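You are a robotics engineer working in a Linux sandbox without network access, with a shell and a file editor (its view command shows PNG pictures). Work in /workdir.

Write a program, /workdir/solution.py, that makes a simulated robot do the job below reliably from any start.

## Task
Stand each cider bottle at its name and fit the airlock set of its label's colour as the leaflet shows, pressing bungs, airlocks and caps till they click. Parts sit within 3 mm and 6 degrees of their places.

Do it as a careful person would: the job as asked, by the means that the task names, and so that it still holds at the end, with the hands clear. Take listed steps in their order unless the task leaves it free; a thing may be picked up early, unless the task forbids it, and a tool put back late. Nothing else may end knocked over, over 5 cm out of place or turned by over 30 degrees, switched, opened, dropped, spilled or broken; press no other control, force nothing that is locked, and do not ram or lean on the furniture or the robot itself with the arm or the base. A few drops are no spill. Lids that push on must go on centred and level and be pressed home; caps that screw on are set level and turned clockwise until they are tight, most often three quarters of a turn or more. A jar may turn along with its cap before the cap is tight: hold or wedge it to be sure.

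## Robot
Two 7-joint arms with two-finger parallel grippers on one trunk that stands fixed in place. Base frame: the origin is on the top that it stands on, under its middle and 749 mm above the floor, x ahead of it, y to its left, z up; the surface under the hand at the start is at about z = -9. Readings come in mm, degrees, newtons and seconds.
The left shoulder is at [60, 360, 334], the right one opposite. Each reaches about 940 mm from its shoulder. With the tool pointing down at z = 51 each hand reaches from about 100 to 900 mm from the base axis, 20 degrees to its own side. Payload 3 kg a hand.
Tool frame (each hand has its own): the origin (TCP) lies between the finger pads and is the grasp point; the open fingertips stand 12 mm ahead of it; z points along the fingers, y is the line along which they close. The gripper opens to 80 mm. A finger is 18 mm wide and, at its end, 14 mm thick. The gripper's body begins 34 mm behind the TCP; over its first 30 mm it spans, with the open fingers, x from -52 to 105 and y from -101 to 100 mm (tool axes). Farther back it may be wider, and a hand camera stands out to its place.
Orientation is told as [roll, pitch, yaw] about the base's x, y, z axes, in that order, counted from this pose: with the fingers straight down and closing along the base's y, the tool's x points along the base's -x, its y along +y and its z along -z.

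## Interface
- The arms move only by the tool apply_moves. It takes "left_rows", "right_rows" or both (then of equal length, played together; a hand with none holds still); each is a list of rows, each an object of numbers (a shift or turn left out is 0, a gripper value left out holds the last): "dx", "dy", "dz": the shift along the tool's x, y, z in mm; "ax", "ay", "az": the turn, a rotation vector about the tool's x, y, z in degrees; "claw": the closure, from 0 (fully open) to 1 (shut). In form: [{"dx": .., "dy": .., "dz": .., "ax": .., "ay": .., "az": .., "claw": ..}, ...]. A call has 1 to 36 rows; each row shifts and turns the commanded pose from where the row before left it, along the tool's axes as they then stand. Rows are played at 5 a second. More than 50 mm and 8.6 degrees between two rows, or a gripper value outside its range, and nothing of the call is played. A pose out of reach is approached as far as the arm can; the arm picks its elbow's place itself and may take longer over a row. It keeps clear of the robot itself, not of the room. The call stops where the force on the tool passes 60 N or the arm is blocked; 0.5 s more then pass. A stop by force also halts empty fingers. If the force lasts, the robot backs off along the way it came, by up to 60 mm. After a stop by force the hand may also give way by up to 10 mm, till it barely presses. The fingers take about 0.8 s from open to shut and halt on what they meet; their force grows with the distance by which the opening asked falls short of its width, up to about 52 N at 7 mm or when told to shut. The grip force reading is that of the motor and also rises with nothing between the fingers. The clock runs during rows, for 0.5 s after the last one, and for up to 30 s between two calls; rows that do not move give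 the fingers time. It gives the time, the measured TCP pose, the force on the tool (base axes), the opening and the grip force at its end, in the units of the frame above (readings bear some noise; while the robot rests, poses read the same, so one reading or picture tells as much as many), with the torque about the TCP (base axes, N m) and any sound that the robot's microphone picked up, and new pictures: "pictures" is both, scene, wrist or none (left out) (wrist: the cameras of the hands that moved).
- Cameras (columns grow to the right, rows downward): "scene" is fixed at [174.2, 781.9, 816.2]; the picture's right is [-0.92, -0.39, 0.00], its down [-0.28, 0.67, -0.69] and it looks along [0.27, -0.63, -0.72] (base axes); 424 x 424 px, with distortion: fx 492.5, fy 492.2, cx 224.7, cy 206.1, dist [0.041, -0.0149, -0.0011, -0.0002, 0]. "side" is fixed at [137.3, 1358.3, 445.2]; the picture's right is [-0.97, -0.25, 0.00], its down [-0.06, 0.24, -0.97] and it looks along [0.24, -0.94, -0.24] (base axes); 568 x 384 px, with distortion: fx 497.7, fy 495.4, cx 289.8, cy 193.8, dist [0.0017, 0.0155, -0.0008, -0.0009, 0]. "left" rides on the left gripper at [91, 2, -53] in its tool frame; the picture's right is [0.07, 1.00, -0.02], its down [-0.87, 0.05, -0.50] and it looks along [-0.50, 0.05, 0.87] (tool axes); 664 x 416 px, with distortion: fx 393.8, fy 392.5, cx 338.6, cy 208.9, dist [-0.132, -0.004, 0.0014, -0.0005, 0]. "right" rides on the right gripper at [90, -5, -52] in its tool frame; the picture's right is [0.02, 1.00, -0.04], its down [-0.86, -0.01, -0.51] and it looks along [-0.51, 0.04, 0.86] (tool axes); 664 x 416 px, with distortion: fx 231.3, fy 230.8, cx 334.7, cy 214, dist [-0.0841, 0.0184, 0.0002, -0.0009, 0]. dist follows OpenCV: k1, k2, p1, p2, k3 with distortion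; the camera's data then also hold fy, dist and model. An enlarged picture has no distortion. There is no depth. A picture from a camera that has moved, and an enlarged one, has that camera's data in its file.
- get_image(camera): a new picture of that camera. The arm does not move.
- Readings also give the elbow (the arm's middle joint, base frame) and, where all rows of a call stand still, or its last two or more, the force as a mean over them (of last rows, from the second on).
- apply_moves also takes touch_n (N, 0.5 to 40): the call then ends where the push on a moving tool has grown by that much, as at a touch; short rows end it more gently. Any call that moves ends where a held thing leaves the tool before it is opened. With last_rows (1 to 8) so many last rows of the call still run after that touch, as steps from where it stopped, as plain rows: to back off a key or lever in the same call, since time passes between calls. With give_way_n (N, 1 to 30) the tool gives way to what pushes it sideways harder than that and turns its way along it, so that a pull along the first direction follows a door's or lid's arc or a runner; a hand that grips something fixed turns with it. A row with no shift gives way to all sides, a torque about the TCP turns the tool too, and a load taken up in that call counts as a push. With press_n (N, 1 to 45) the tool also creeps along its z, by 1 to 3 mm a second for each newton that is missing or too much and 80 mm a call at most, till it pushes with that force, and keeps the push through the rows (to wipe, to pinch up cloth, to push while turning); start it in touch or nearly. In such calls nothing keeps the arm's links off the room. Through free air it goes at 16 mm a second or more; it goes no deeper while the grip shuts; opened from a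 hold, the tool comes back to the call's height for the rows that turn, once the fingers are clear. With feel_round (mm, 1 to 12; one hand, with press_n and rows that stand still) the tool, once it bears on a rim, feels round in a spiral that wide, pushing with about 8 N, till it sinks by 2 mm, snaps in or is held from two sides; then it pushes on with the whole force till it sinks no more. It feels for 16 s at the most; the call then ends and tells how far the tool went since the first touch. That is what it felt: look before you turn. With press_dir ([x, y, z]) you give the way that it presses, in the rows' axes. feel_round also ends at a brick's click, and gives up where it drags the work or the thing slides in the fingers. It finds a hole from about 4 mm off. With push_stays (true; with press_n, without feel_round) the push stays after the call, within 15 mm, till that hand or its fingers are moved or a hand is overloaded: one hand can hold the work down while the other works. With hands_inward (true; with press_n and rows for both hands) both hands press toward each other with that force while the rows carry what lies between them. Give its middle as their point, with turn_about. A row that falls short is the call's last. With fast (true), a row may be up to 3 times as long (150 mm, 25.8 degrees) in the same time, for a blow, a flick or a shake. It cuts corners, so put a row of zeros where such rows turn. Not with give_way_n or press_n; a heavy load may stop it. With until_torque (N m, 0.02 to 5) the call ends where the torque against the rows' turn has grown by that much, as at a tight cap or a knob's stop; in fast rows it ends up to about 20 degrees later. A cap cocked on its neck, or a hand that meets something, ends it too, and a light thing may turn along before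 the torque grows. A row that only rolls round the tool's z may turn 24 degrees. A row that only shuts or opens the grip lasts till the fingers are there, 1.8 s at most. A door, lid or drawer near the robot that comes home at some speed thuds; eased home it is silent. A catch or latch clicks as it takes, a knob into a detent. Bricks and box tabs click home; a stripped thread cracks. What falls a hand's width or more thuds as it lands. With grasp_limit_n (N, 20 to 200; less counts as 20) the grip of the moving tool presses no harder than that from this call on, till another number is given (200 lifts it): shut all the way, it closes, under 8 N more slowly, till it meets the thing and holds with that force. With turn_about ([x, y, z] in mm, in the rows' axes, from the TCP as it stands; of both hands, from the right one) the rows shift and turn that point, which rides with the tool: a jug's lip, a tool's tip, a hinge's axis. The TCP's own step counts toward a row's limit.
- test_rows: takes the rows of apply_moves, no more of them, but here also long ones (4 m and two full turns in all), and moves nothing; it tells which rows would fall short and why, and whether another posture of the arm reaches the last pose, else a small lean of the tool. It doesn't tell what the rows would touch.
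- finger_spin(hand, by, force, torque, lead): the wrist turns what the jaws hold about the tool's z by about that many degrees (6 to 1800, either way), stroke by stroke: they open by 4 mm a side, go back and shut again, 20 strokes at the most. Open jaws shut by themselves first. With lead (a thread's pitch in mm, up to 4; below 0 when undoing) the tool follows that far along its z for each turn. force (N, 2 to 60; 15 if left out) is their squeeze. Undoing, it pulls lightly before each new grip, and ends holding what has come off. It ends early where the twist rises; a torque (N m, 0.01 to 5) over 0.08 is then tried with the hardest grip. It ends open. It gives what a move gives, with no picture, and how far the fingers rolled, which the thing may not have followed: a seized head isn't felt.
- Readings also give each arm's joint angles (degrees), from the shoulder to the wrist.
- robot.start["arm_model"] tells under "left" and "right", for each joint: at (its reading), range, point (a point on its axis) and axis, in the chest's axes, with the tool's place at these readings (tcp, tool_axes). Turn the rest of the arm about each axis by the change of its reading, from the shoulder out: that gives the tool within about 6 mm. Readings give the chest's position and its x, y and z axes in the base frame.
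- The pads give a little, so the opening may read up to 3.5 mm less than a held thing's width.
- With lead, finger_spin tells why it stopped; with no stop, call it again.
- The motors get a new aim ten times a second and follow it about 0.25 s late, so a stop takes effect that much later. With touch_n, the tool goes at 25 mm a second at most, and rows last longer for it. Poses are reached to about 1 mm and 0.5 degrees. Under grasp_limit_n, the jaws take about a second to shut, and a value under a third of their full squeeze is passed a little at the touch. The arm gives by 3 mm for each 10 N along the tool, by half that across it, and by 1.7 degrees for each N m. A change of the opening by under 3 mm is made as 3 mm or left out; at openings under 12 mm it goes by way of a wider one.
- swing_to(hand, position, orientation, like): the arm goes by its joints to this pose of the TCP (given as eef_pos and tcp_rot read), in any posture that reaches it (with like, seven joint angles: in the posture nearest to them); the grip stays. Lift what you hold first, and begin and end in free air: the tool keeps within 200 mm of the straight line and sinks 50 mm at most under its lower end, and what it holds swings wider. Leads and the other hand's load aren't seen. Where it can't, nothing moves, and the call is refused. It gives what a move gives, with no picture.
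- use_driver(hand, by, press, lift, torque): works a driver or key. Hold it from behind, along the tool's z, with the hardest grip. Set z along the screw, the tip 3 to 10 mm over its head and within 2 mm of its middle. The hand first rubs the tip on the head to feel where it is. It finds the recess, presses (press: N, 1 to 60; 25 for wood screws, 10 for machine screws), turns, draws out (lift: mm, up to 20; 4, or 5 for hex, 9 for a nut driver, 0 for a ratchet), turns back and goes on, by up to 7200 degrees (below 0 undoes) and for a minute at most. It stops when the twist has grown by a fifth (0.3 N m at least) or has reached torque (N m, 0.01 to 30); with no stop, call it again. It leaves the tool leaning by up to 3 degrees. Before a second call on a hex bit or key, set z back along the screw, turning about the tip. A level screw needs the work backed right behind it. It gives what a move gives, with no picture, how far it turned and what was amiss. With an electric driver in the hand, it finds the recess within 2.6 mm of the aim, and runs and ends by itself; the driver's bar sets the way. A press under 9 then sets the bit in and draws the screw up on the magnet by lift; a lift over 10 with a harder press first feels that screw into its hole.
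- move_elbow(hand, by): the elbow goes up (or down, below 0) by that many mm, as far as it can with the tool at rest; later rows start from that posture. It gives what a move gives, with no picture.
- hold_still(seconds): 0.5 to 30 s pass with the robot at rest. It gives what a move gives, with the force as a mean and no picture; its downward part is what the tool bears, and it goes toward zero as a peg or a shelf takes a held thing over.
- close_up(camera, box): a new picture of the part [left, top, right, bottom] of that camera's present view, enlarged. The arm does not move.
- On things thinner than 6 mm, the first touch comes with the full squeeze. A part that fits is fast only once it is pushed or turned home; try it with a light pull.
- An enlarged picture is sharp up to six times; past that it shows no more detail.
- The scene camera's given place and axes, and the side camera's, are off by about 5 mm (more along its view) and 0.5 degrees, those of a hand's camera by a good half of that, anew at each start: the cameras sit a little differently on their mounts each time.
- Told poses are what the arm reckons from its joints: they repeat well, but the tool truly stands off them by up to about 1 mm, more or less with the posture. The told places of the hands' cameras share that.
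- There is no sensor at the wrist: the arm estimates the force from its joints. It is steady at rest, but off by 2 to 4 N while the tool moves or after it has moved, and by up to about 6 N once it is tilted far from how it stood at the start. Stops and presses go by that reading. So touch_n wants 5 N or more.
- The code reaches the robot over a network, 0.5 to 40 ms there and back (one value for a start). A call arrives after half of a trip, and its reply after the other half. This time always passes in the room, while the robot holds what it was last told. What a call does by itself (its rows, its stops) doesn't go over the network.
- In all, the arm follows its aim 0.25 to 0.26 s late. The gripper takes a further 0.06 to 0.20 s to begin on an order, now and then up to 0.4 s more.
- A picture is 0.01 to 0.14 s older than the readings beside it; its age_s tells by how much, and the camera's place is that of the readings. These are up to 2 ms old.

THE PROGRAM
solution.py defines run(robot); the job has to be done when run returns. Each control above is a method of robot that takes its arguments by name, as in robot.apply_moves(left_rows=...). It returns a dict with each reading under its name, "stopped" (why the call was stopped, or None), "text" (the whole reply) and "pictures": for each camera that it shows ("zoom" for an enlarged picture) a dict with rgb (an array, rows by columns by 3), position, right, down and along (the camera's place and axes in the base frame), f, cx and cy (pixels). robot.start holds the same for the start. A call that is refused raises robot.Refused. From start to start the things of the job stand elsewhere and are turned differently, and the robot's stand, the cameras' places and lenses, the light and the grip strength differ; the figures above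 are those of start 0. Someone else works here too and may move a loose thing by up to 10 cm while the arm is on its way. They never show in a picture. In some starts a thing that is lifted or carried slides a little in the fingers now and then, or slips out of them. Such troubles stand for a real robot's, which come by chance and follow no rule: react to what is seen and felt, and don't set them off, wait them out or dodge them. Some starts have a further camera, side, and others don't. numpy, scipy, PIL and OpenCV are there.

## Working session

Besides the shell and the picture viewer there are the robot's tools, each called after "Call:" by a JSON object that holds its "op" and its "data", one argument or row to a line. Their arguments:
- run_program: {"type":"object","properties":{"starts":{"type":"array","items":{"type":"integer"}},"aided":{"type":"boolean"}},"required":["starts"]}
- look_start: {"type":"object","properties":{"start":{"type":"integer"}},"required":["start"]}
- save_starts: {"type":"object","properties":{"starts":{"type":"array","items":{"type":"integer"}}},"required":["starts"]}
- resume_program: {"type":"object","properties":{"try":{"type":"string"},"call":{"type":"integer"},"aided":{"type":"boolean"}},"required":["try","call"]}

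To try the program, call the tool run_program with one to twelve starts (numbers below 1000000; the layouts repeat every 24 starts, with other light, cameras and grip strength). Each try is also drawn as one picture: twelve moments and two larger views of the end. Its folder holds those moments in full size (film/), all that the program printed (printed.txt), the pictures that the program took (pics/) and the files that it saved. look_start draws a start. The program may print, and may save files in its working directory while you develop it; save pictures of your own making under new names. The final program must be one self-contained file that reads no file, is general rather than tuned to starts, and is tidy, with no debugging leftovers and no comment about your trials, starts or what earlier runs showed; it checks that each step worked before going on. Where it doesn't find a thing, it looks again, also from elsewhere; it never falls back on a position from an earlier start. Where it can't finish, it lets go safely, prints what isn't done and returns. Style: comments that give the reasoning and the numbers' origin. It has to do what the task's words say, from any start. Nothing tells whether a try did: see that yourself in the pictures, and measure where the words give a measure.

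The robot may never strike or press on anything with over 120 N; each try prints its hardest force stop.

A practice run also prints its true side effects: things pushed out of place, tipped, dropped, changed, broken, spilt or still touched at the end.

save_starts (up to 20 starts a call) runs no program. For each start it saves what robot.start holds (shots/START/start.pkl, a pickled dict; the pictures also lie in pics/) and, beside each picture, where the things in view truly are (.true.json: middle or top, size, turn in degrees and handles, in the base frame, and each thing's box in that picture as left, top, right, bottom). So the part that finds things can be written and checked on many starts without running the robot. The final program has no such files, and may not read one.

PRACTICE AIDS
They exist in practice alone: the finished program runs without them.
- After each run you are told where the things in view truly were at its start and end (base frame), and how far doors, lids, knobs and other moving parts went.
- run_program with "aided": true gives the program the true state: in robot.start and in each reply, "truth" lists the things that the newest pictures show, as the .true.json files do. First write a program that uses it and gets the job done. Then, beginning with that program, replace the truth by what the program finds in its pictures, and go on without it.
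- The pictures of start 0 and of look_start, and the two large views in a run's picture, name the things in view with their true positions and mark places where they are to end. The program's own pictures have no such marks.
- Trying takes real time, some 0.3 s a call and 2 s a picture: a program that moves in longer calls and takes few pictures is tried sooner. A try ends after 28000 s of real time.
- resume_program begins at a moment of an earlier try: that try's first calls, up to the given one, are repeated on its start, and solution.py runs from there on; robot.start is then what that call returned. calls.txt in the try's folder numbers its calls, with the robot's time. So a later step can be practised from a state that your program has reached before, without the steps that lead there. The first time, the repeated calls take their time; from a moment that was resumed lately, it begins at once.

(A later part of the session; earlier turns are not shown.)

View /workdir/view/a.png

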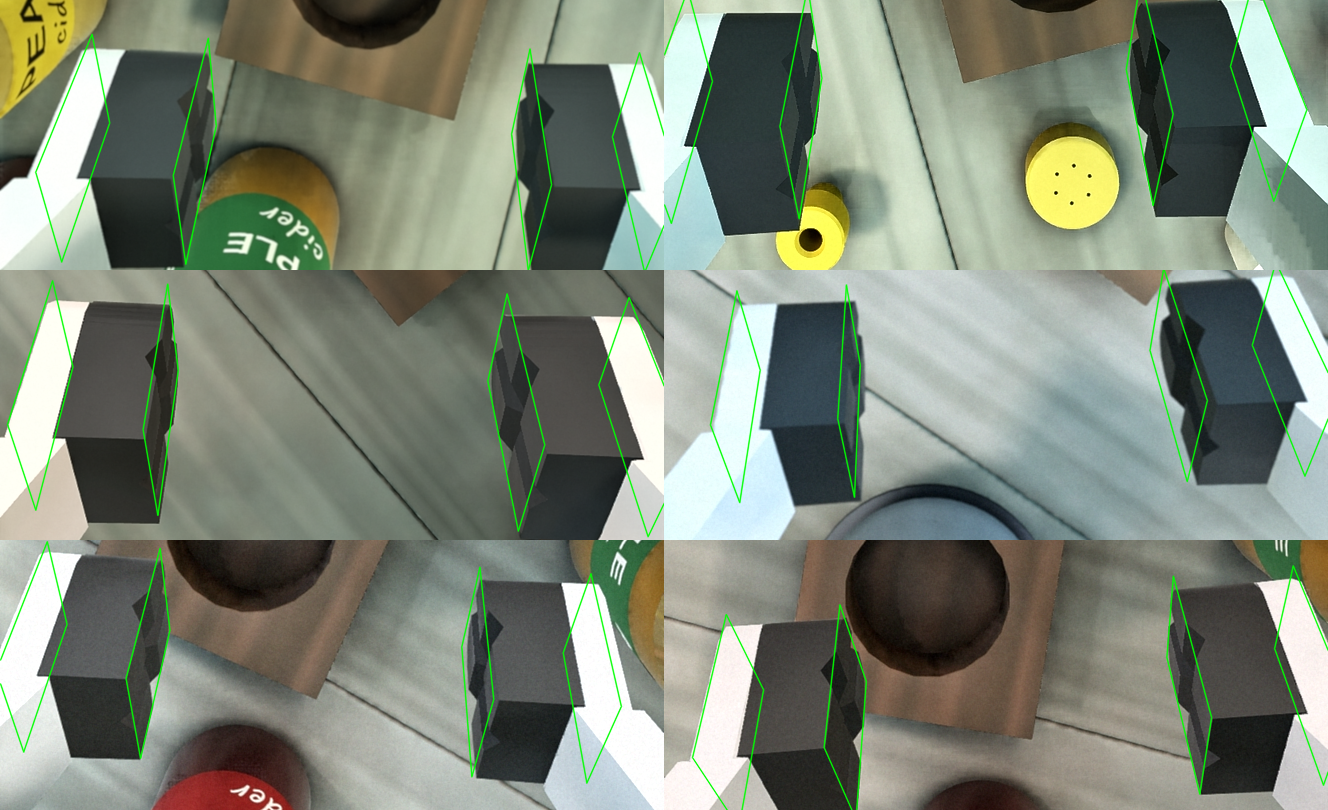

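```bash
cd /workdir && ls && ls src dev tools && wc -l src/* && cat src/00_head.py src/10_geometry.py src/20_arm.py
```

```text
data
dev
pics
runs
shots
solution.py
src
start0
tools
view
dev:
survey.py
swingtest.py

src:
00_head.py
10_geometry.py
20_arm.py
30_picture.py
35_things.py
40_fit.py
60_hand.py

tools:
base.py
build.py
ls_truth.py
m.py
mont.py
plot_layouts.py
sol.py
tile.py
   12 src/00_head.py
  104 src/10_geometry.py
  156 src/20_arm.py
   76 src/30_picture.py
  168 src/35_things.py
   90 src/40_fit.py
  229 src/60_hand.py
  835 total
"""Stand three cider bottles in their caddy and fit their airlock sets.

Units are mm, degrees and newtons; places are in the base frame unless a name says otherwise.
"""
from dataclasses import dataclass, replace

import cv2
import numpy as np
from scipy import ndimage
from scipy.spatial.distance import cdist
from scipy.spatial.transform import Rotation


# ---------------------------------------------------------------------------------------------
# Geometry
# ---------------------------------------------------------------------------------------------

X, Y, UP = np.eye(3)
FINGERS_DOWN = np.diag([-1.0, 1.0, -1.0])  # the tool's axes at roll = pitch = yaw = 0


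class Trouble(Exception):
    """A step did not work out; the caller may look again and repeat it."""


def unit(v):
    return v / np.maximum(np.linalg.norm(v, axis=-1, keepdims=True), 1e-12)


def turn(axis, degrees):
    """Rotation matrices about one unit axis, for a number or an array of angles."""
    a = np.radians(degrees)[..., None, None]
    cross = np.cross(np.eye(3), axis)
    return np.eye(3) + np.sin(a) * cross + (1 - np.cos(a)) * (cross @ cross)


def from_rotvec(degrees):
    return Rotation.from_rotvec(degrees, degrees=True).as_matrix()


def to_rotvec(matrix):
    return Rotation.from_matrix(matrix).as_rotvec(degrees=True)


def apply(matrices, vectors):
    return (matrices @ np.asarray(vectors, float)[..., None])[..., 0]


def inverse(matrices):
    return np.swapaxes(matrices, -1, -2)


def angle_between(a, b):
    return np.degrees(np.arccos(np.clip(np.sum(unit(a) * unit(b), -1), -1, 1)))


def angle_about(axis, a, b):
    """The turn about the axis that takes a into the half plane of b."""
    return np.degrees(np.arctan2(np.cross(a, b) @ axis, np.sum(a * b, -1) - (a @ axis) * (b @ axis)))


def frame_along(axis):
    """Axes (as columns) whose z is the given one and whose y is level."""
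    y = np.cross(UP, axis)
    y = unit(y) if np.linalg.norm(y) > 1e-6 else Y
    return np.column_stack([np.cross(y, axis), y, axis])


@dataclass
class Cylinder:
    foot: np.ndarray
    axis: np.ndarray
    radius: float
    length: float

    def bound(self):
        return self.foot + self.axis * self.length / 2, np.hypot(self.radius, self.length / 2)

    def distance(self, points):
        d = points - self.foot
        h = d @ self.axis
        across = np.sqrt(np.maximum(np.sum(d * d, -1) - h * h, 0)) - self.radius
        along = np.abs(h - self.length / 2) - self.length / 2
        return np.hypot(np.maximum(across, 0), np.maximum(along, 0)) + np.minimum(np.maximum(across, along), 0)


@dataclass
class Box:
    middle: np.ndarray
    axes: np.ndarray
    half: np.ndarray

    def bound(self):
        return self.middle, np.linalg.norm(self.half)

    def distance(self, points):
        d = np.abs((points - self.middle) @ self.axes) - self.half
        return np.linalg.norm(np.maximum(d, 0), axis=-1) + np.minimum(d.max(-1), 0)


FAR = 40.0  # gaps wider than this are all equally good, which saves computing them


def gaps(solids, centres, radii):
    """For each sphere (centres: ... x n x 3), its distance from the nearest solid, up to FAR."""
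    flat = centres.reshape(-1, 3)
    sizes = np.broadcast_to(radii, centres.shape[:-1]).ravel()
    out = np.full(len(flat), FAR)
    if solids:
        middles, reaches = map(np.array, zip(*(solid.bound() for solid in solids)))
        close = cdist(middles, flat) < reaches[:, None] + sizes + FAR
        for solid, near in zip(solids, close):
            if near.any():
                out[near] = np.minimum(out[near], solid.distance(flat[near]) - sizes[near])
    return out.reshape(centres.shape[:-1])


# ---------------------------------------------------------------------------------------------
# The robot's body: kinematics, and spheres that cover it
# ---------------------------------------------------------------------------------------------

FINGERTIP = 12.0  # ahead of the TCP, from the robot's data
FULL_OPENING = 80.0

# Rows of x, y, z, radius in the tool's frame. The robot's data give only a box round the gripper,
# too coarse for work between bottles, so its outline was measured in pictures from the side.
HAND_BODY = np.array(
    [(x, y, -45, 11.5) for x in (-9, 9) for y in np.linspace(-91, 91, 13)]  # the slim lower edge
    + [(0, y, -72, 32) for y in np.linspace(-76, 76, 7)]
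    + [(-41, y, z, 15) for y in (-8, 8) for z in (-54, -75)]  # the block opposite the camera
    + [(95, 0, -64, 24), (62, 0, -82, 16)]  # the camera and its stalk
    + [(0, 0, -135, 48), (0, 68, -115, 34), (68, 0, -115, 34)],  # the flange and its lug
    float)


def hand_spheres(opening):
    """Centres and radii of the spheres that cover the hand at this opening; fingers come first."""
    finger = [(x, opening / 2 + y, z, r) for y, z, r, xs in (
        (3.5, 8.5, 3.5, (-5.5, 5.5)), (10.5, 8.5, 3.5, (-5.5, 5.5)), (7.5, 0, 7.5, (-2.5, 2.5)),
        (13, -13, 8, (-2.5, 2.5)), (17, -26, 10, (-2, 2))) for x in xs]
    rows = np.vstack([finger, np.array(finger) * (1, -1, 1, 1), HAND_BODY])
    return rows[:, :3], rows[:, 3]


FINGER_SPHERES = 20


def stand_solids():
    """The parts of the robot that never move: both arms' plates and feet, and the mast."""
    solids = [Cylinder(np.array([0.0, 0, -20]), UP, 58, 100),
              Box(np.array([-15.0, 0, 95]), np.eye(3), np.array([98.0, 30, 22])),
              Cylinder(np.array([0.0, 0, 100]), unit(np.array([-0.23, 0, 1])), 26, 900)]
    for y in (-360.0, 360.0):
        solids += [Box(np.array([30, y, -10]), np.eye(3), np.array([130.0, 98, 11])),
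                   Cylinder(np.array([60, y, 0]), UP, 74, 60),
                   Cylinder(np.array([60, y, 0]), UP, 62, 290),
                   Cylinder(np.array([0, y, 0]), UP, 97, 35),
                   Cylinder(np.array([-10, y, 0]), UP, 80, 125)]
    return solids


def two_turns(a, b, start, end, branch):
    """Angles with turn(a, first) turn(b, second) start = end, for axes at right angles."""
    on_a, on_b = end @ a, start @ b
    rest = np.sum(start * start, -1) - on_a ** 2 - on_b ** 2
    side = branch * np.sqrt(np.where(rest >= 0, rest, np.nan))
    middle = on_a[:, None] * a + on_b[:, None] * b + side[:, None] * np.cross(a, b)
    return angle_about(a, middle, end), angle_about(b, start, middle)


class Arm:
    """One arm's kinematics, from robot.start["arm_model"]. Postures are rows of seven angles."""

    LIMIT_MARGIN = 7.0  # left to the arm's own choice of elbow during rows

    def __init__(self, model, chest):
        self.at = np.array(model["at"])
        self.low, self.high = np.array(model["range"]).T
        self.points = np.array(model["point"]) + chest
        self.axes = unit(np.array(model["axis"]))
        self.tcp = np.array(model["tcp"]) + chest
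        self.tool = Rotation.from_matrix(np.array(model["tool_axes"]).T).as_matrix()
        p, a = self.points, self.axes
        shoulder, elbow, wrist = p[1], p[3], p[5]
        forearm = a[4] * ((elbow - wrist) @ a[4])
        back = -self.tool[:, 2]
        # (joint that carries it, centre, radius); the links are 110 to 125 mm thick in pictures.
        spheres = [(0, shoulder + k * a[1], 64) for k in (-68, 0, 68)]
        spheres += [(1, shoulder + k * (p[2] - shoulder), 66) for k in (0.3, 0.55, 0.8)]
        spheres += [(2, elbow + k * a[3], 60) for k in (-55, 0, 55)]
        spheres += [(4, wrist + k * forearm, 62) for k in (0.8, 0.6)]
        spheres += [(4, wrist + k * forearm - side * a[5], r)
                    for k, side, r in ((0.45, 50, 50), (0.3, 82, 38), (0.16, 85, 40), (0, 78, 52))]
        spheres += [(5, wrist, 56)] + [(5, self.tcp + k * back, 50) for k in (180, 215, 245)]
        self.carriers, self.centres, self.radii = map(np.array, zip(*spheres))

    def links(self, postures):
        """Rotation and shift of each link from where it is in the model."""
        rotation, shift = np.eye(3), np.zeros(3)
        rotations, shifts = [], []
        for i in range(7):
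            joint = turn(self.axes[i], postures[:, i] - self.at[i])
            shift = shift + apply(rotation, self.points[i] - joint @ self.points[i])
            rotation = rotation @ joint
            rotations.append(rotation)
            shifts.append(shift)
        return np.stack(rotations, 1), np.stack(shifts, 1)

    def forward(self, postures):
        """The tool's places and axes, and the centres of the links' spheres."""
        rotations, shifts = self.links(postures)
        spheres = apply(rotations[:, self.carriers], self.centres) + shifts[:, self.carriers]
        return rotations[:, 6] @ self.tcp + shifts[:, 6], rotations[:, 6] @ self.tool, spheres

    def solve(self, places, axes, step=4.0):
        """All postures that reach the poses, with the last joint on a grid: (pose numbers, postures).

        With the last joint fixed, the wrist's place is known; its distance from the shoulder gives
        the elbow's angle, and the two joint groups at wrist and shoulder follow in closed form.
        """
        p, a = self.points, self.axes
        shoulder, wrist = p[1], p[5]
        grid = np.arange(self.low[6] + 12, self.high[6] - 11, step) - self.at[6]
        pose, t7 = np.repeat(np.arange(len(places)), len(grid)), np.tile(grid, len(places))
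        r7 = (axes @ self.tool.T)[pose]
        r6 = r7 @ turn(a[6], -t7)
        to_shoulder = shoulder - (places[pose] + r7 @ (p[6] - self.tcp) + r6 @ (wrist - p[6]))
        u, v = wrist - p[3], shoulder - p[3]
        cosine = (u @ u + v @ v - np.sum(to_shoulder ** 2, -1)) / (2 * np.sqrt((u @ u) * (v @ v)))
        folded = angle_about(a[3], u, v)
        t4 = folded - np.sign(folded) * np.degrees(np.arccos(np.clip(cosine, -1, 1)))
        # Past a cosine of -0.94 the arm is nearly stretched and rows would spin the elbow.
        keep = (cosine > -0.94) & (t4 + self.at[3] < self.high[3] - self.LIMIT_MARGIN)
        pose, t7, t4, r6, to_shoulder = pose[keep], t7[keep], t4[keep], r6[keep], to_shoulder[keep]
        r4 = turn(a[3], t4)
        found = []
        for wrist_branch in (1, -1):
            t5, t6 = two_turns(a[4], a[5], apply(inverse(r6), to_shoulder), inverse(r4) @ v - u, wrist_branch)
            r3 = r6 @ inverse(r4 @ turn(a[4], t5) @ turn(a[5], t6))
            for branch in (1, -1):
                t1, t2 = two_turns(a[0], a[1], np.tile(a[2], (len(r3), 1)), r3 @ a[2], branch)
                t3 = angle_about(a[2], a[1], inverse(turn(a[0], t1) @ turn(a[1], t2)) @ r3 @ a[1])
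                found.append(np.column_stack([t1, t2, t3, t4, t5, t6, t7]))
        middle = (self.low + self.high) / 2
        postures = (np.vstack(found) + self.at - middle + 180) % 360 - 180 + middle
        keep = self.allowed(postures, self.LIMIT_MARGIN)
        keep &= (np.abs(postures[:, [0, 2, 4]]) < (150, 110, 125)).all(1)  # one family: elbow above
        return np.tile(pose, 4)[keep], postures[keep]

    def allowed(self, postures, margin):
        # Beyond 135 degrees in the sixth joint the hand folds against the forearm.
        return ((postures > self.low + margin) & (postures < self.high - margin)).all(-1) & (postures[..., 5] < 135)

    def awkwardness(self, postures):
        """Near zero for an upright elbow with every joint well inside its range."""
        room = np.minimum(postures - self.low, self.high - postures)
        twist = (postures[:, 2] / 70) ** 2 + (postures[:, 4] / 80) ** 2 + (postures[:, 0] / 150) ** 2
        return 6 * np.exp(-room / 9).sum(1) + twist + 2 * np.exp((45 - postures[:, 3]) / 10)

    def follow(self, postures, places, axes, rounds=3):
        """The postures nearest to the given ones that reach nearby poses, as rows would find them."""
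        for _ in range(rounds):
            rotations, shifts = self.links(postures)
            tcp, tool = rotations[:, 6] @ self.tcp + shifts[:, 6], rotations[:, 6] @ self.tool
            joint_axes = apply(rotations, self.axes)
            levers = tcp[:, None] - apply(rotations, self.points) - shifts
            jacobian = inverse(np.concatenate([np.cross(joint_axes, levers) / 300, joint_axes], -1))
            error = np.hstack([(places - tcp) / 300, np.radians(to_rotvec(axes @ inverse(tool)))])
            weights = np.linalg.solve(jacobian @ inverse(jacobian) + 1e-4 * np.eye(6), error[..., None])
            postures = postures + np.degrees(inverse(jacobian) @ weights)[..., 0].clip(-25, 25)
        return postures
```

```bash
cd /workdir && cat src/30_picture.py src/35_things.py src/40_fit.py
```

```text
# ---------------------------------------------------------------------------------------------
# Pictures
# ---------------------------------------------------------------------------------------------

@dataclass
class Picture:
    rgb: np.ndarray
    position: np.ndarray
    axes: np.ndarray  # columns: right, down, along
    focal: np.ndarray
    centre: np.ndarray
    dist: np.ndarray
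    hidden: np.ndarray = None  # pixels that show the robot itself

    @staticmethod
    def of(data):
        axes = Rotation.from_matrix(np.column_stack([data["right"], data["down"], data["along"]])).as_matrix()
        return Picture(np.ascontiguousarray(data["rgb"], np.uint8), np.array(data["position"], float), axes,
                       np.array([data["f"], data.get("fy", data["f"])]), np.array([data["cx"], data["cy"]]),
                       np.array(data.get("dist", np.zeros(5)), float))

    @property
    def size(self):
        return np.array(self.rgb.shape[1::-1])

    def corrected(self, error):
        """The same picture with the camera shifted and turned, in its own axes, by six numbers."""
        return replace(self, position=self.position + self.axes @ error[:3], axes=self.axes @ from_rotvec(error[3:]))

    def carried(self, place, axes):
        """The same camera, so far told in a frame that has this place and these axes."""
        return replace(self, position=place + axes @ self.position, axes=axes @ self.axes)

    def depth(self, points):
        return (points - self.position) @ self.axes[:, 2]

    def project(self, points):
        local = (points - self.position) @ self.axes
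        x, y = np.moveaxis(local[..., :2] / np.maximum(local[..., 2:], 1e-3), -1, 0)
        k1, k2, p1, p2, k3 = self.dist
        # The lens's polynomial folds back outside the picture, so it is held at its corner's value.
        r2 = np.minimum(x * x + y * y, 1.3 * np.sum((self.size / 2 / self.focal) ** 2))
        gain = 1 + r2 * (k1 + r2 * (k2 + r2 * k3)) + np.clip(2 * p1 * y + 2 * p2 * x, -0.02, 0.02)
        return np.stack([x * gain + p2 * r2, y * gain + p1 * r2], -1) * self.focal + self.centre

    def rays(self, pixels):
        flat = ((np.asarray(pixels, float) - self.centre) / self.focal).reshape(-1, 1, 2)
        ideal = cv2.undistortPointsIter(flat, np.eye(3), self.dist, None, None, (cv2.TERM_CRITERIA_COUNT, 20, 0))
        rays = np.column_stack([ideal[:, 0], np.ones(len(flat))]) @ self.axes.T
        return unit(rays).reshape(np.shape(pixels)[:-1] + (3,))

    def at_height(self, pixels, z):
        rays = self.rays(pixels)
        return self.position + rays * (z - self.position[2]) / np.minimum(rays[..., 2:], -1e-3)

    def shows(self, pixels, border=2):
        inside = ((pixels >= border) & (pixels <= self.size - 1 - border)).all(-1)
        if self.hidden is not None:
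            columns, rows = np.moveaxis(np.clip(pixels, 0, self.size - 1).round().astype(int), -1, 0)
            inside &= ~self.hidden[rows, columns]
        return inside

    def cover(self, centres, radii):
        """The pixels that show any of these spheres (worked out on every fourth, for speed)."""
        columns, rows = np.meshgrid(np.arange(1.5, self.size[0], 4), np.arange(1.5, self.size[1], 4))
        to = centres - self.position
        ahead = self.rays(np.stack([columns, rows], -1)) @ to.T
        hit = (ahead > 0) & (np.sum(to * to, -1) - ahead ** 2 < radii ** 2) & (np.sum(to * to, -1) > (radii + 8) ** 2)
        return cv2.resize(hit.any(-1).astype(np.float32), tuple(map(int, self.size))) > 0.2


def sample(image, pixels):
    """Values of an image at a two-dimensional array of pixel places."""
    return cv2.remap(image, pixels.astype(np.float32), None, cv2.INTER_LINEAR, borderMode=cv2.BORDER_REPLICATE)


# ---------------------------------------------------------------------------------------------
# The things of the job
# ---------------------------------------------------------------------------------------------

# Sizes were measured in enlarged pictures and are those that go with a caddy 300 mm long. The whole
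# kit is larger or smaller by one factor, which is found from the caddy.
# Outlines of the turned parts: (radius, height) from the foot's rim to the top's rim.
PROFILES = {
    "bottle": np.array([(27, 0), (30.8, 5), (30.8, 100), (27, 110), (13, 125), (13, 150)]),
    "bung": np.array([(7.3, 0), (9.2, 14), (13.2, 14.01), (13.2, 25), (12.2, 26)]),
    "airlock": np.array([(2.6, 0), (4.2, 4.6), (4.2, 20), (13, 20.01), (16.3, 23), (16.3, 45.3), (16.1, 45.31),
                         (16.1, 84)]),
    "bell": np.array([(11.4, 0), (11.4, 33), (10.4, 34)]),
    "cap": np.array([(19.8, 0), (19.8, 11), (18.8, 12)]),
}
PAINTED = {"bottle": 100, "bung": 26, "airlock": 45.3, "bell": 34, "cap": 12}  # clear above this height


@dataclass(eq=False)
class Part:
    kind: str
    colour: str
    foot: np.ndarray  # the middle of its lower end
    axis: np.ndarray
    scale: float
    fitted: bool = False

    def __str__(self):
        return f"{self.colour} {self.kind}"

    @property
    def length(self):
        return PROFILES[self.kind][-1, 1] * self.scale

    @property
    def radius(self):
        return PROFILES[self.kind][:, 0].max() * self.scale

    @property
    def middle(self):
        return self.foot + self.axis * self.length / 2

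    @property
    def top(self):
        return self.foot + self.axis * self.length

    def radius_at(self, height):
        radii, heights = PROFILES[self.kind].T * self.scale
        return np.interp(height, heights, radii, left=0, right=0)

    def carried(self, place, axes):
        """The same part, so far told in a frame that has this place and these axes."""
        return replace(self, foot=place + axes @ self.foot, axis=axes @ self.axis)

    def seen_from(self, place, axes):
        return self.carried(-axes.T @ place, axes.T)

    def solids(self):
        """A stack of cylinders that holds the part."""
        radii, heights = PROFILES[self.kind].T * self.scale
        steps = {"bottle": (0, 4, 5), "bung": (0, 1, 4), "airlock": (0, 2, 7)}.get(self.kind, (0, 2))
        return [Cylinder(self.foot + self.axis * heights[a], self.axis, radii[a:b + 1].max(), heights[b] - heights[a])
                for a, b in zip(steps, steps[1:])]

    def spheres(self):
        """Small spheres just under the part's surface."""
        heights = np.linspace(2, self.length - 2, int(self.length / 18) + 2)
        ring = turn(self.axis, np.arange(0, 360, 60)) @ frame_along(self.axis)[:, 0]
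        centres = self.foot + heights[:, None, None] * self.axis + (self.radius_at(heights) - 2)[:, None, None] * ring
        return centres.reshape(-1, 3), np.full(centres.size // 3, 3.0)

    def surroundings(self, margin):
        """Corners of a box round the part, to aim a close-up by."""
        signs = np.array([(x, y, z) for x in (-1, 1) for y in (-1, 1) for z in (-1, 1)])
        half = np.array([self.radius, self.radius, self.length / 2]) + margin
        return self.middle + (signs * half) @ frame_along(self.axis).T

    def take_along(self, other, points):
        """Where points of this part get to when it is moved to the other one's place."""
        rotation = Rotation.from_rotvec(np.cross(self.axis, other.axis)).as_matrix()
        return other.foot + (points - self.foot) @ rotation.T * other.scale / self.scale

    def outline(self, eye, painted=False):
        """Points on the part's silhouette as seen from the eye, and its outward normals there."""
        profile = PROFILES[self.kind]
        profile = (profile[profile[:, 1] <= PAINTED[self.kind]] if painted else profile) * self.scale
        frame = frame_along(self.axis)
        eye = (eye - self.foot) @ frame
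        spacing = self.radius / 10
        sides = np.diff(np.vstack([(0, 0), profile, (0, profile[-1, 1])]), axis=0)
        normals = unit(sides[:, ::-1] * (1, -1))

        def revolve(radial, height, angle):
            return np.column_stack(np.broadcast_arrays(radial * np.cos(angle), radial * np.sin(angle), height))

        points, tangents, outward = [], [], []
        for i, (radius, height) in enumerate(profile):
            # A rim is on the silhouette where just one of its two faces looks at the eye.
            angle = np.linspace(0, 2 * np.pi, int(2 * np.pi * radius / spacing) + 1, endpoint=False)
            rim, below, above = (revolve(*v, angle) for v in ((radius, height), normals[i], normals[i + 1]))
            on = (np.sum(below * (eye - rim), -1) > 0) != (np.sum(above * (eye - rim), -1) > 0)
            on &= sides[i, 0] * sides[i + 1, 1] > sides[i, 1] * sides[i + 1, 0]
            points += [rim[on]]
            tangents += [revolve(1, 0, angle[on] + np.pi / 2)]
            outward += [(below + above)[on]]
            # A cone is on it along the two lines where the view grazes it.
            across, up = normals[i + 1]
            cosine = (across * radius + up * (height - eye[2])) / max(across * np.hypot(*eye[:2]), 1e-9)
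            count = int(np.linalg.norm(sides[i + 1]) / spacing)
            if abs(cosine) < 1 and count:
                line = profile[i] + (np.arange(count)[:, None] + 0.5) / count * sides[i + 1]
                for angle in np.arctan2(eye[1], eye[0]) + np.array([-1, 1]) * np.arccos(cosine):
                    points += [revolve(*line.T, angle)]
                    tangents += [revolve(*sides[i + 1], np.full(count, angle))]
                    outward += [revolve(across, up, np.full(count, angle))]
        points, tangents, outward = map(np.vstack, (points, tangents, outward))
        sight = unit(eye - points)
        normals = unit(np.cross(tangents, sight))
        normals *= np.sign(np.sum(normals * outward, -1))[:, None]
        # Keep those whose line of sight, moved out a little, misses the rest of the part.
        ray = (points + 0.5 * normals)[:, None] + np.linspace(-3, 3, 61)[:, None] * self.radius * sight[:, None]
        free = (np.hypot(ray[..., 0], ray[..., 1]) >= np.interp(ray[..., 2], *profile.T[::-1], left=0, right=0)).all(1)
        return self.foot + points[free] @ frame.T, normals[free] @ frame.T


CADDY_SIZE = np.array([300.0, 100.0, 32.0])
RACK_SIZE = np.array([176.0, 56.0, 30.0])  # the wooden holder that airlocks may stand in
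WELL_PITCH, WELL_RADIUS = 100.0, 32.0


@dataclass(eq=False)
class Block:
    """The caddy or the airlocks' rack."""
    size: np.ndarray
    top: np.ndarray  # the middle of its upper face
    yaw: float
    scale: float

    @property
    def axes(self):
        return turn(UP, self.yaw)

    def at(self, local):
        return self.top + np.asarray(local, float) @ self.axes.T * self.scale

    def solids(self):
        return [Box(self.at((0, 0, -self.size[2] / 2)), self.axes, self.size * self.scale / 2)]

    def take_along(self, other, points):
        return other.at((points - self.top) @ self.axes / self.scale)

    def outline(self, eye):
        """Points and normals on the upper face's edges that stand against the table, and on the wells' rims."""
        points, normals = [np.zeros((0, 3))], [np.zeros((0, 3))]
        for normal in (X, -X, Y, -Y):
            middle, along = normal * self.size / 2, np.cross(UP, normal) * self.size / 2
            if (eye - self.at(middle)) @ self.axes @ normal < 0:
                line = middle + np.linspace(-0.92, 0.92, int(np.linalg.norm(along) / 2))[:, None] * along
                points += [line]
                normals += [np.tile(normal, (len(line), 1))]
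        if self.size is CADDY_SIZE:
            ring = turn(UP, np.arange(0, 360, 8)) @ X
            points += [well * WELL_PITCH * X + WELL_RADIUS * ring for well in (-1, 0, 1)]
            normals += [ring] * 3
        points, normals = self.at(np.vstack(points)), np.vstack(normals) @ self.axes.T
        return points, unit(np.cross(np.cross(UP, normals), eye - points))


# ---------------------------------------------------------------------------------------------
# Measuring: fitting outlines to the edges in pictures
# ---------------------------------------------------------------------------------------------

# Brightness counts for less than colour, since shadows and the table's grain change only the former.
EDGE_CHANNELS = np.array([(0.25, 0.25, 0.25), (1, -1, 0), (0.5, 0.5, -1)], np.float32)


def find_edges(picture, points, normals, reach):
    """Look up to reach mm across an outline for the picture's edge.

    Gives the outline's points that are in view, the edges' pixels, the outline's normals in the
    picture (scaled to mm per pixel) and how distinct each edge is, from 0 to 1.
    """
    pixels = picture.project(points)
    ahead = picture.project(points + 0.1 * np.cross(normals, unit(points - picture.position))) - pixels
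    across = unit(ahead[:, ::-1] * (1, -1))
    density = np.abs(np.sum((picture.project(points + 0.1 * normals) - pixels) * across, -1)) / 0.1
    span = np.maximum(reach * density, 2.5)[:, None]
    seen = picture.shows(pixels + span * across) & picture.shows(pixels - span * across) & (picture.depth(points) > 20)
    points, pixels, across, density, span = points[seen], pixels[seen], across[seen], density[seen], span[seen]
    if not seen.any():
        return points, pixels, across, density
    steps = np.linspace(-1.15, 1.15, 47)
    lines = pixels[:, None] + (span * steps)[..., None] * across[:, None]
    aside = (across[:, ::-1] * (1, -1) * np.maximum(0.2 * density, 0.7)[:, None])[:, None]
    values = np.mean([sample(picture.rgb, lines + k * aside) for k in (-2, -1, 0, 1, 2)], 0) @ EDGE_CHANNELS.T
    blur = max(0.7 / (0.05 * np.median(span)), 1.0)  # 0.7 pixels, in steps along the line
    slope = np.linalg.norm(ndimage.gaussian_filter1d(values, blur, axis=1, order=1, mode="nearest"), axis=-1) * blur
    peak = (slope[:, 1:-1] >= slope[:, :-2]) & (slope[:, 1:-1] >= slope[:, 2:])
    best = 1 + np.argmax(peak * np.sqrt(slope[:, 1:-1]) * np.exp(-0.6 * steps[1:-1] ** 2), 1)
    before, at, after = (slope[np.arange(len(best)), best + k] for k in (-1, 0, 1))
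    offset = steps[best] + 0.05 * np.clip((after - before) / np.maximum(4 * at - 2 * before - 2 * after, 1e-6), -1, 1)
    distinct = peak.any(1) * at ** 2 / (at ** 2 + 3.0 ** 2)  # grain alone gives slopes of about 1
    return points, pixels + offset[:, None] * span * across, across / density[:, None], distinct


def fit_edges(scene, spread, reaches, start=None):
    """Find the numbers for which outlines lie on the pictures' edges.

    scene(numbers) gives pairs of picture and thing; spread is how far from zero each number is
    expected to be. Gives the numbers and the share of the visible outlines that lies on edges.
    """
    spread = np.asarray(spread, float)
    numbers = np.zeros(len(spread)) if start is None else np.array(start, float)
    agreement = 0.0
    for reach in reaches:
        pairs = scene(numbers)
        edges = [find_edges(picture, *thing.outline(picture.position), reach) for picture, thing in pairs]

        def misses(values):
            return np.concatenate([np.sum((picture.project(old.take_along(new, points)) - pixels) * normals, -1)
                                   for (_, old), (picture, new), (points, pixels, normals, _)
                                   in zip(pairs, scene(values), edges)])

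        miss = misses(numbers)
        if len(miss) < 12:
            return numbers, 0.0
        jacobian = np.column_stack([(misses(numbers + 0.01 * step) - miss) / 0.01 for step in np.diag(spread)])
        distinct = np.concatenate([edge[3] for edge in edges])
        pixel = np.concatenate([np.linalg.norm(edge[2], axis=1) for edge in edges])
        tolerance = np.maximum(reach / 4, 0.5 * pixel)
        change = np.zeros(len(spread))
        for widening in (3, 2, 1.4, 1, 1):  # edges that belong to something else drop out step by step
            left = miss + jacobian @ change
            weight = distinct / (1 + (left / (widening * tolerance)) ** 2) ** 2 / (0.2 ** 2 + pixel ** 2)
            change = -np.linalg.solve(jacobian.T @ (weight[:, None] * jacobian) + np.eye(len(spread)),
                                      jacobian.T @ (weight * miss) + numbers / spread)
        numbers = numbers + change * spread
        agreement = np.mean((np.abs(miss + jacobian @ change) < np.maximum(0.3, pixel)) & (distinct > 0.2))
    return numbers, agreement


def calibrate(caddy, views):
    """Fit the caddy's place and size and both cameras' errors to views of it: (hand number, picture).

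    The spreads are the stated errors of a hand's camera; each view may also be off by the
    few tenths of a millimetre by which the told pose changes with the posture.
    """
    def scene(numbers):
        block = replace(caddy, top=caddy.top + numbers[:3], yaw=caddy.yaw + numbers[3], scale=caddy.scale + numbers[4])
        cameras, shifts = numbers[5:17].reshape(2, 6), numbers[17:].reshape(-1, 3)
        return [(picture.corrected(cameras[hand]).carried(shift, np.eye(3)), block)
                for (hand, picture), shift in zip(views, shifts)]

    spread = [20, 20, 10, 5, 0.05] + 2 * [3, 3, 4, 0.3, 0.3, 0.3] + 3 * len(views) * [0.15]
    numbers, agreement = fit_edges(scene, spread, (12, 8, 5, 3, 2, 1.5))
    return scene(numbers)[0][1], numbers[5:17].reshape(2, 6), agreement
```

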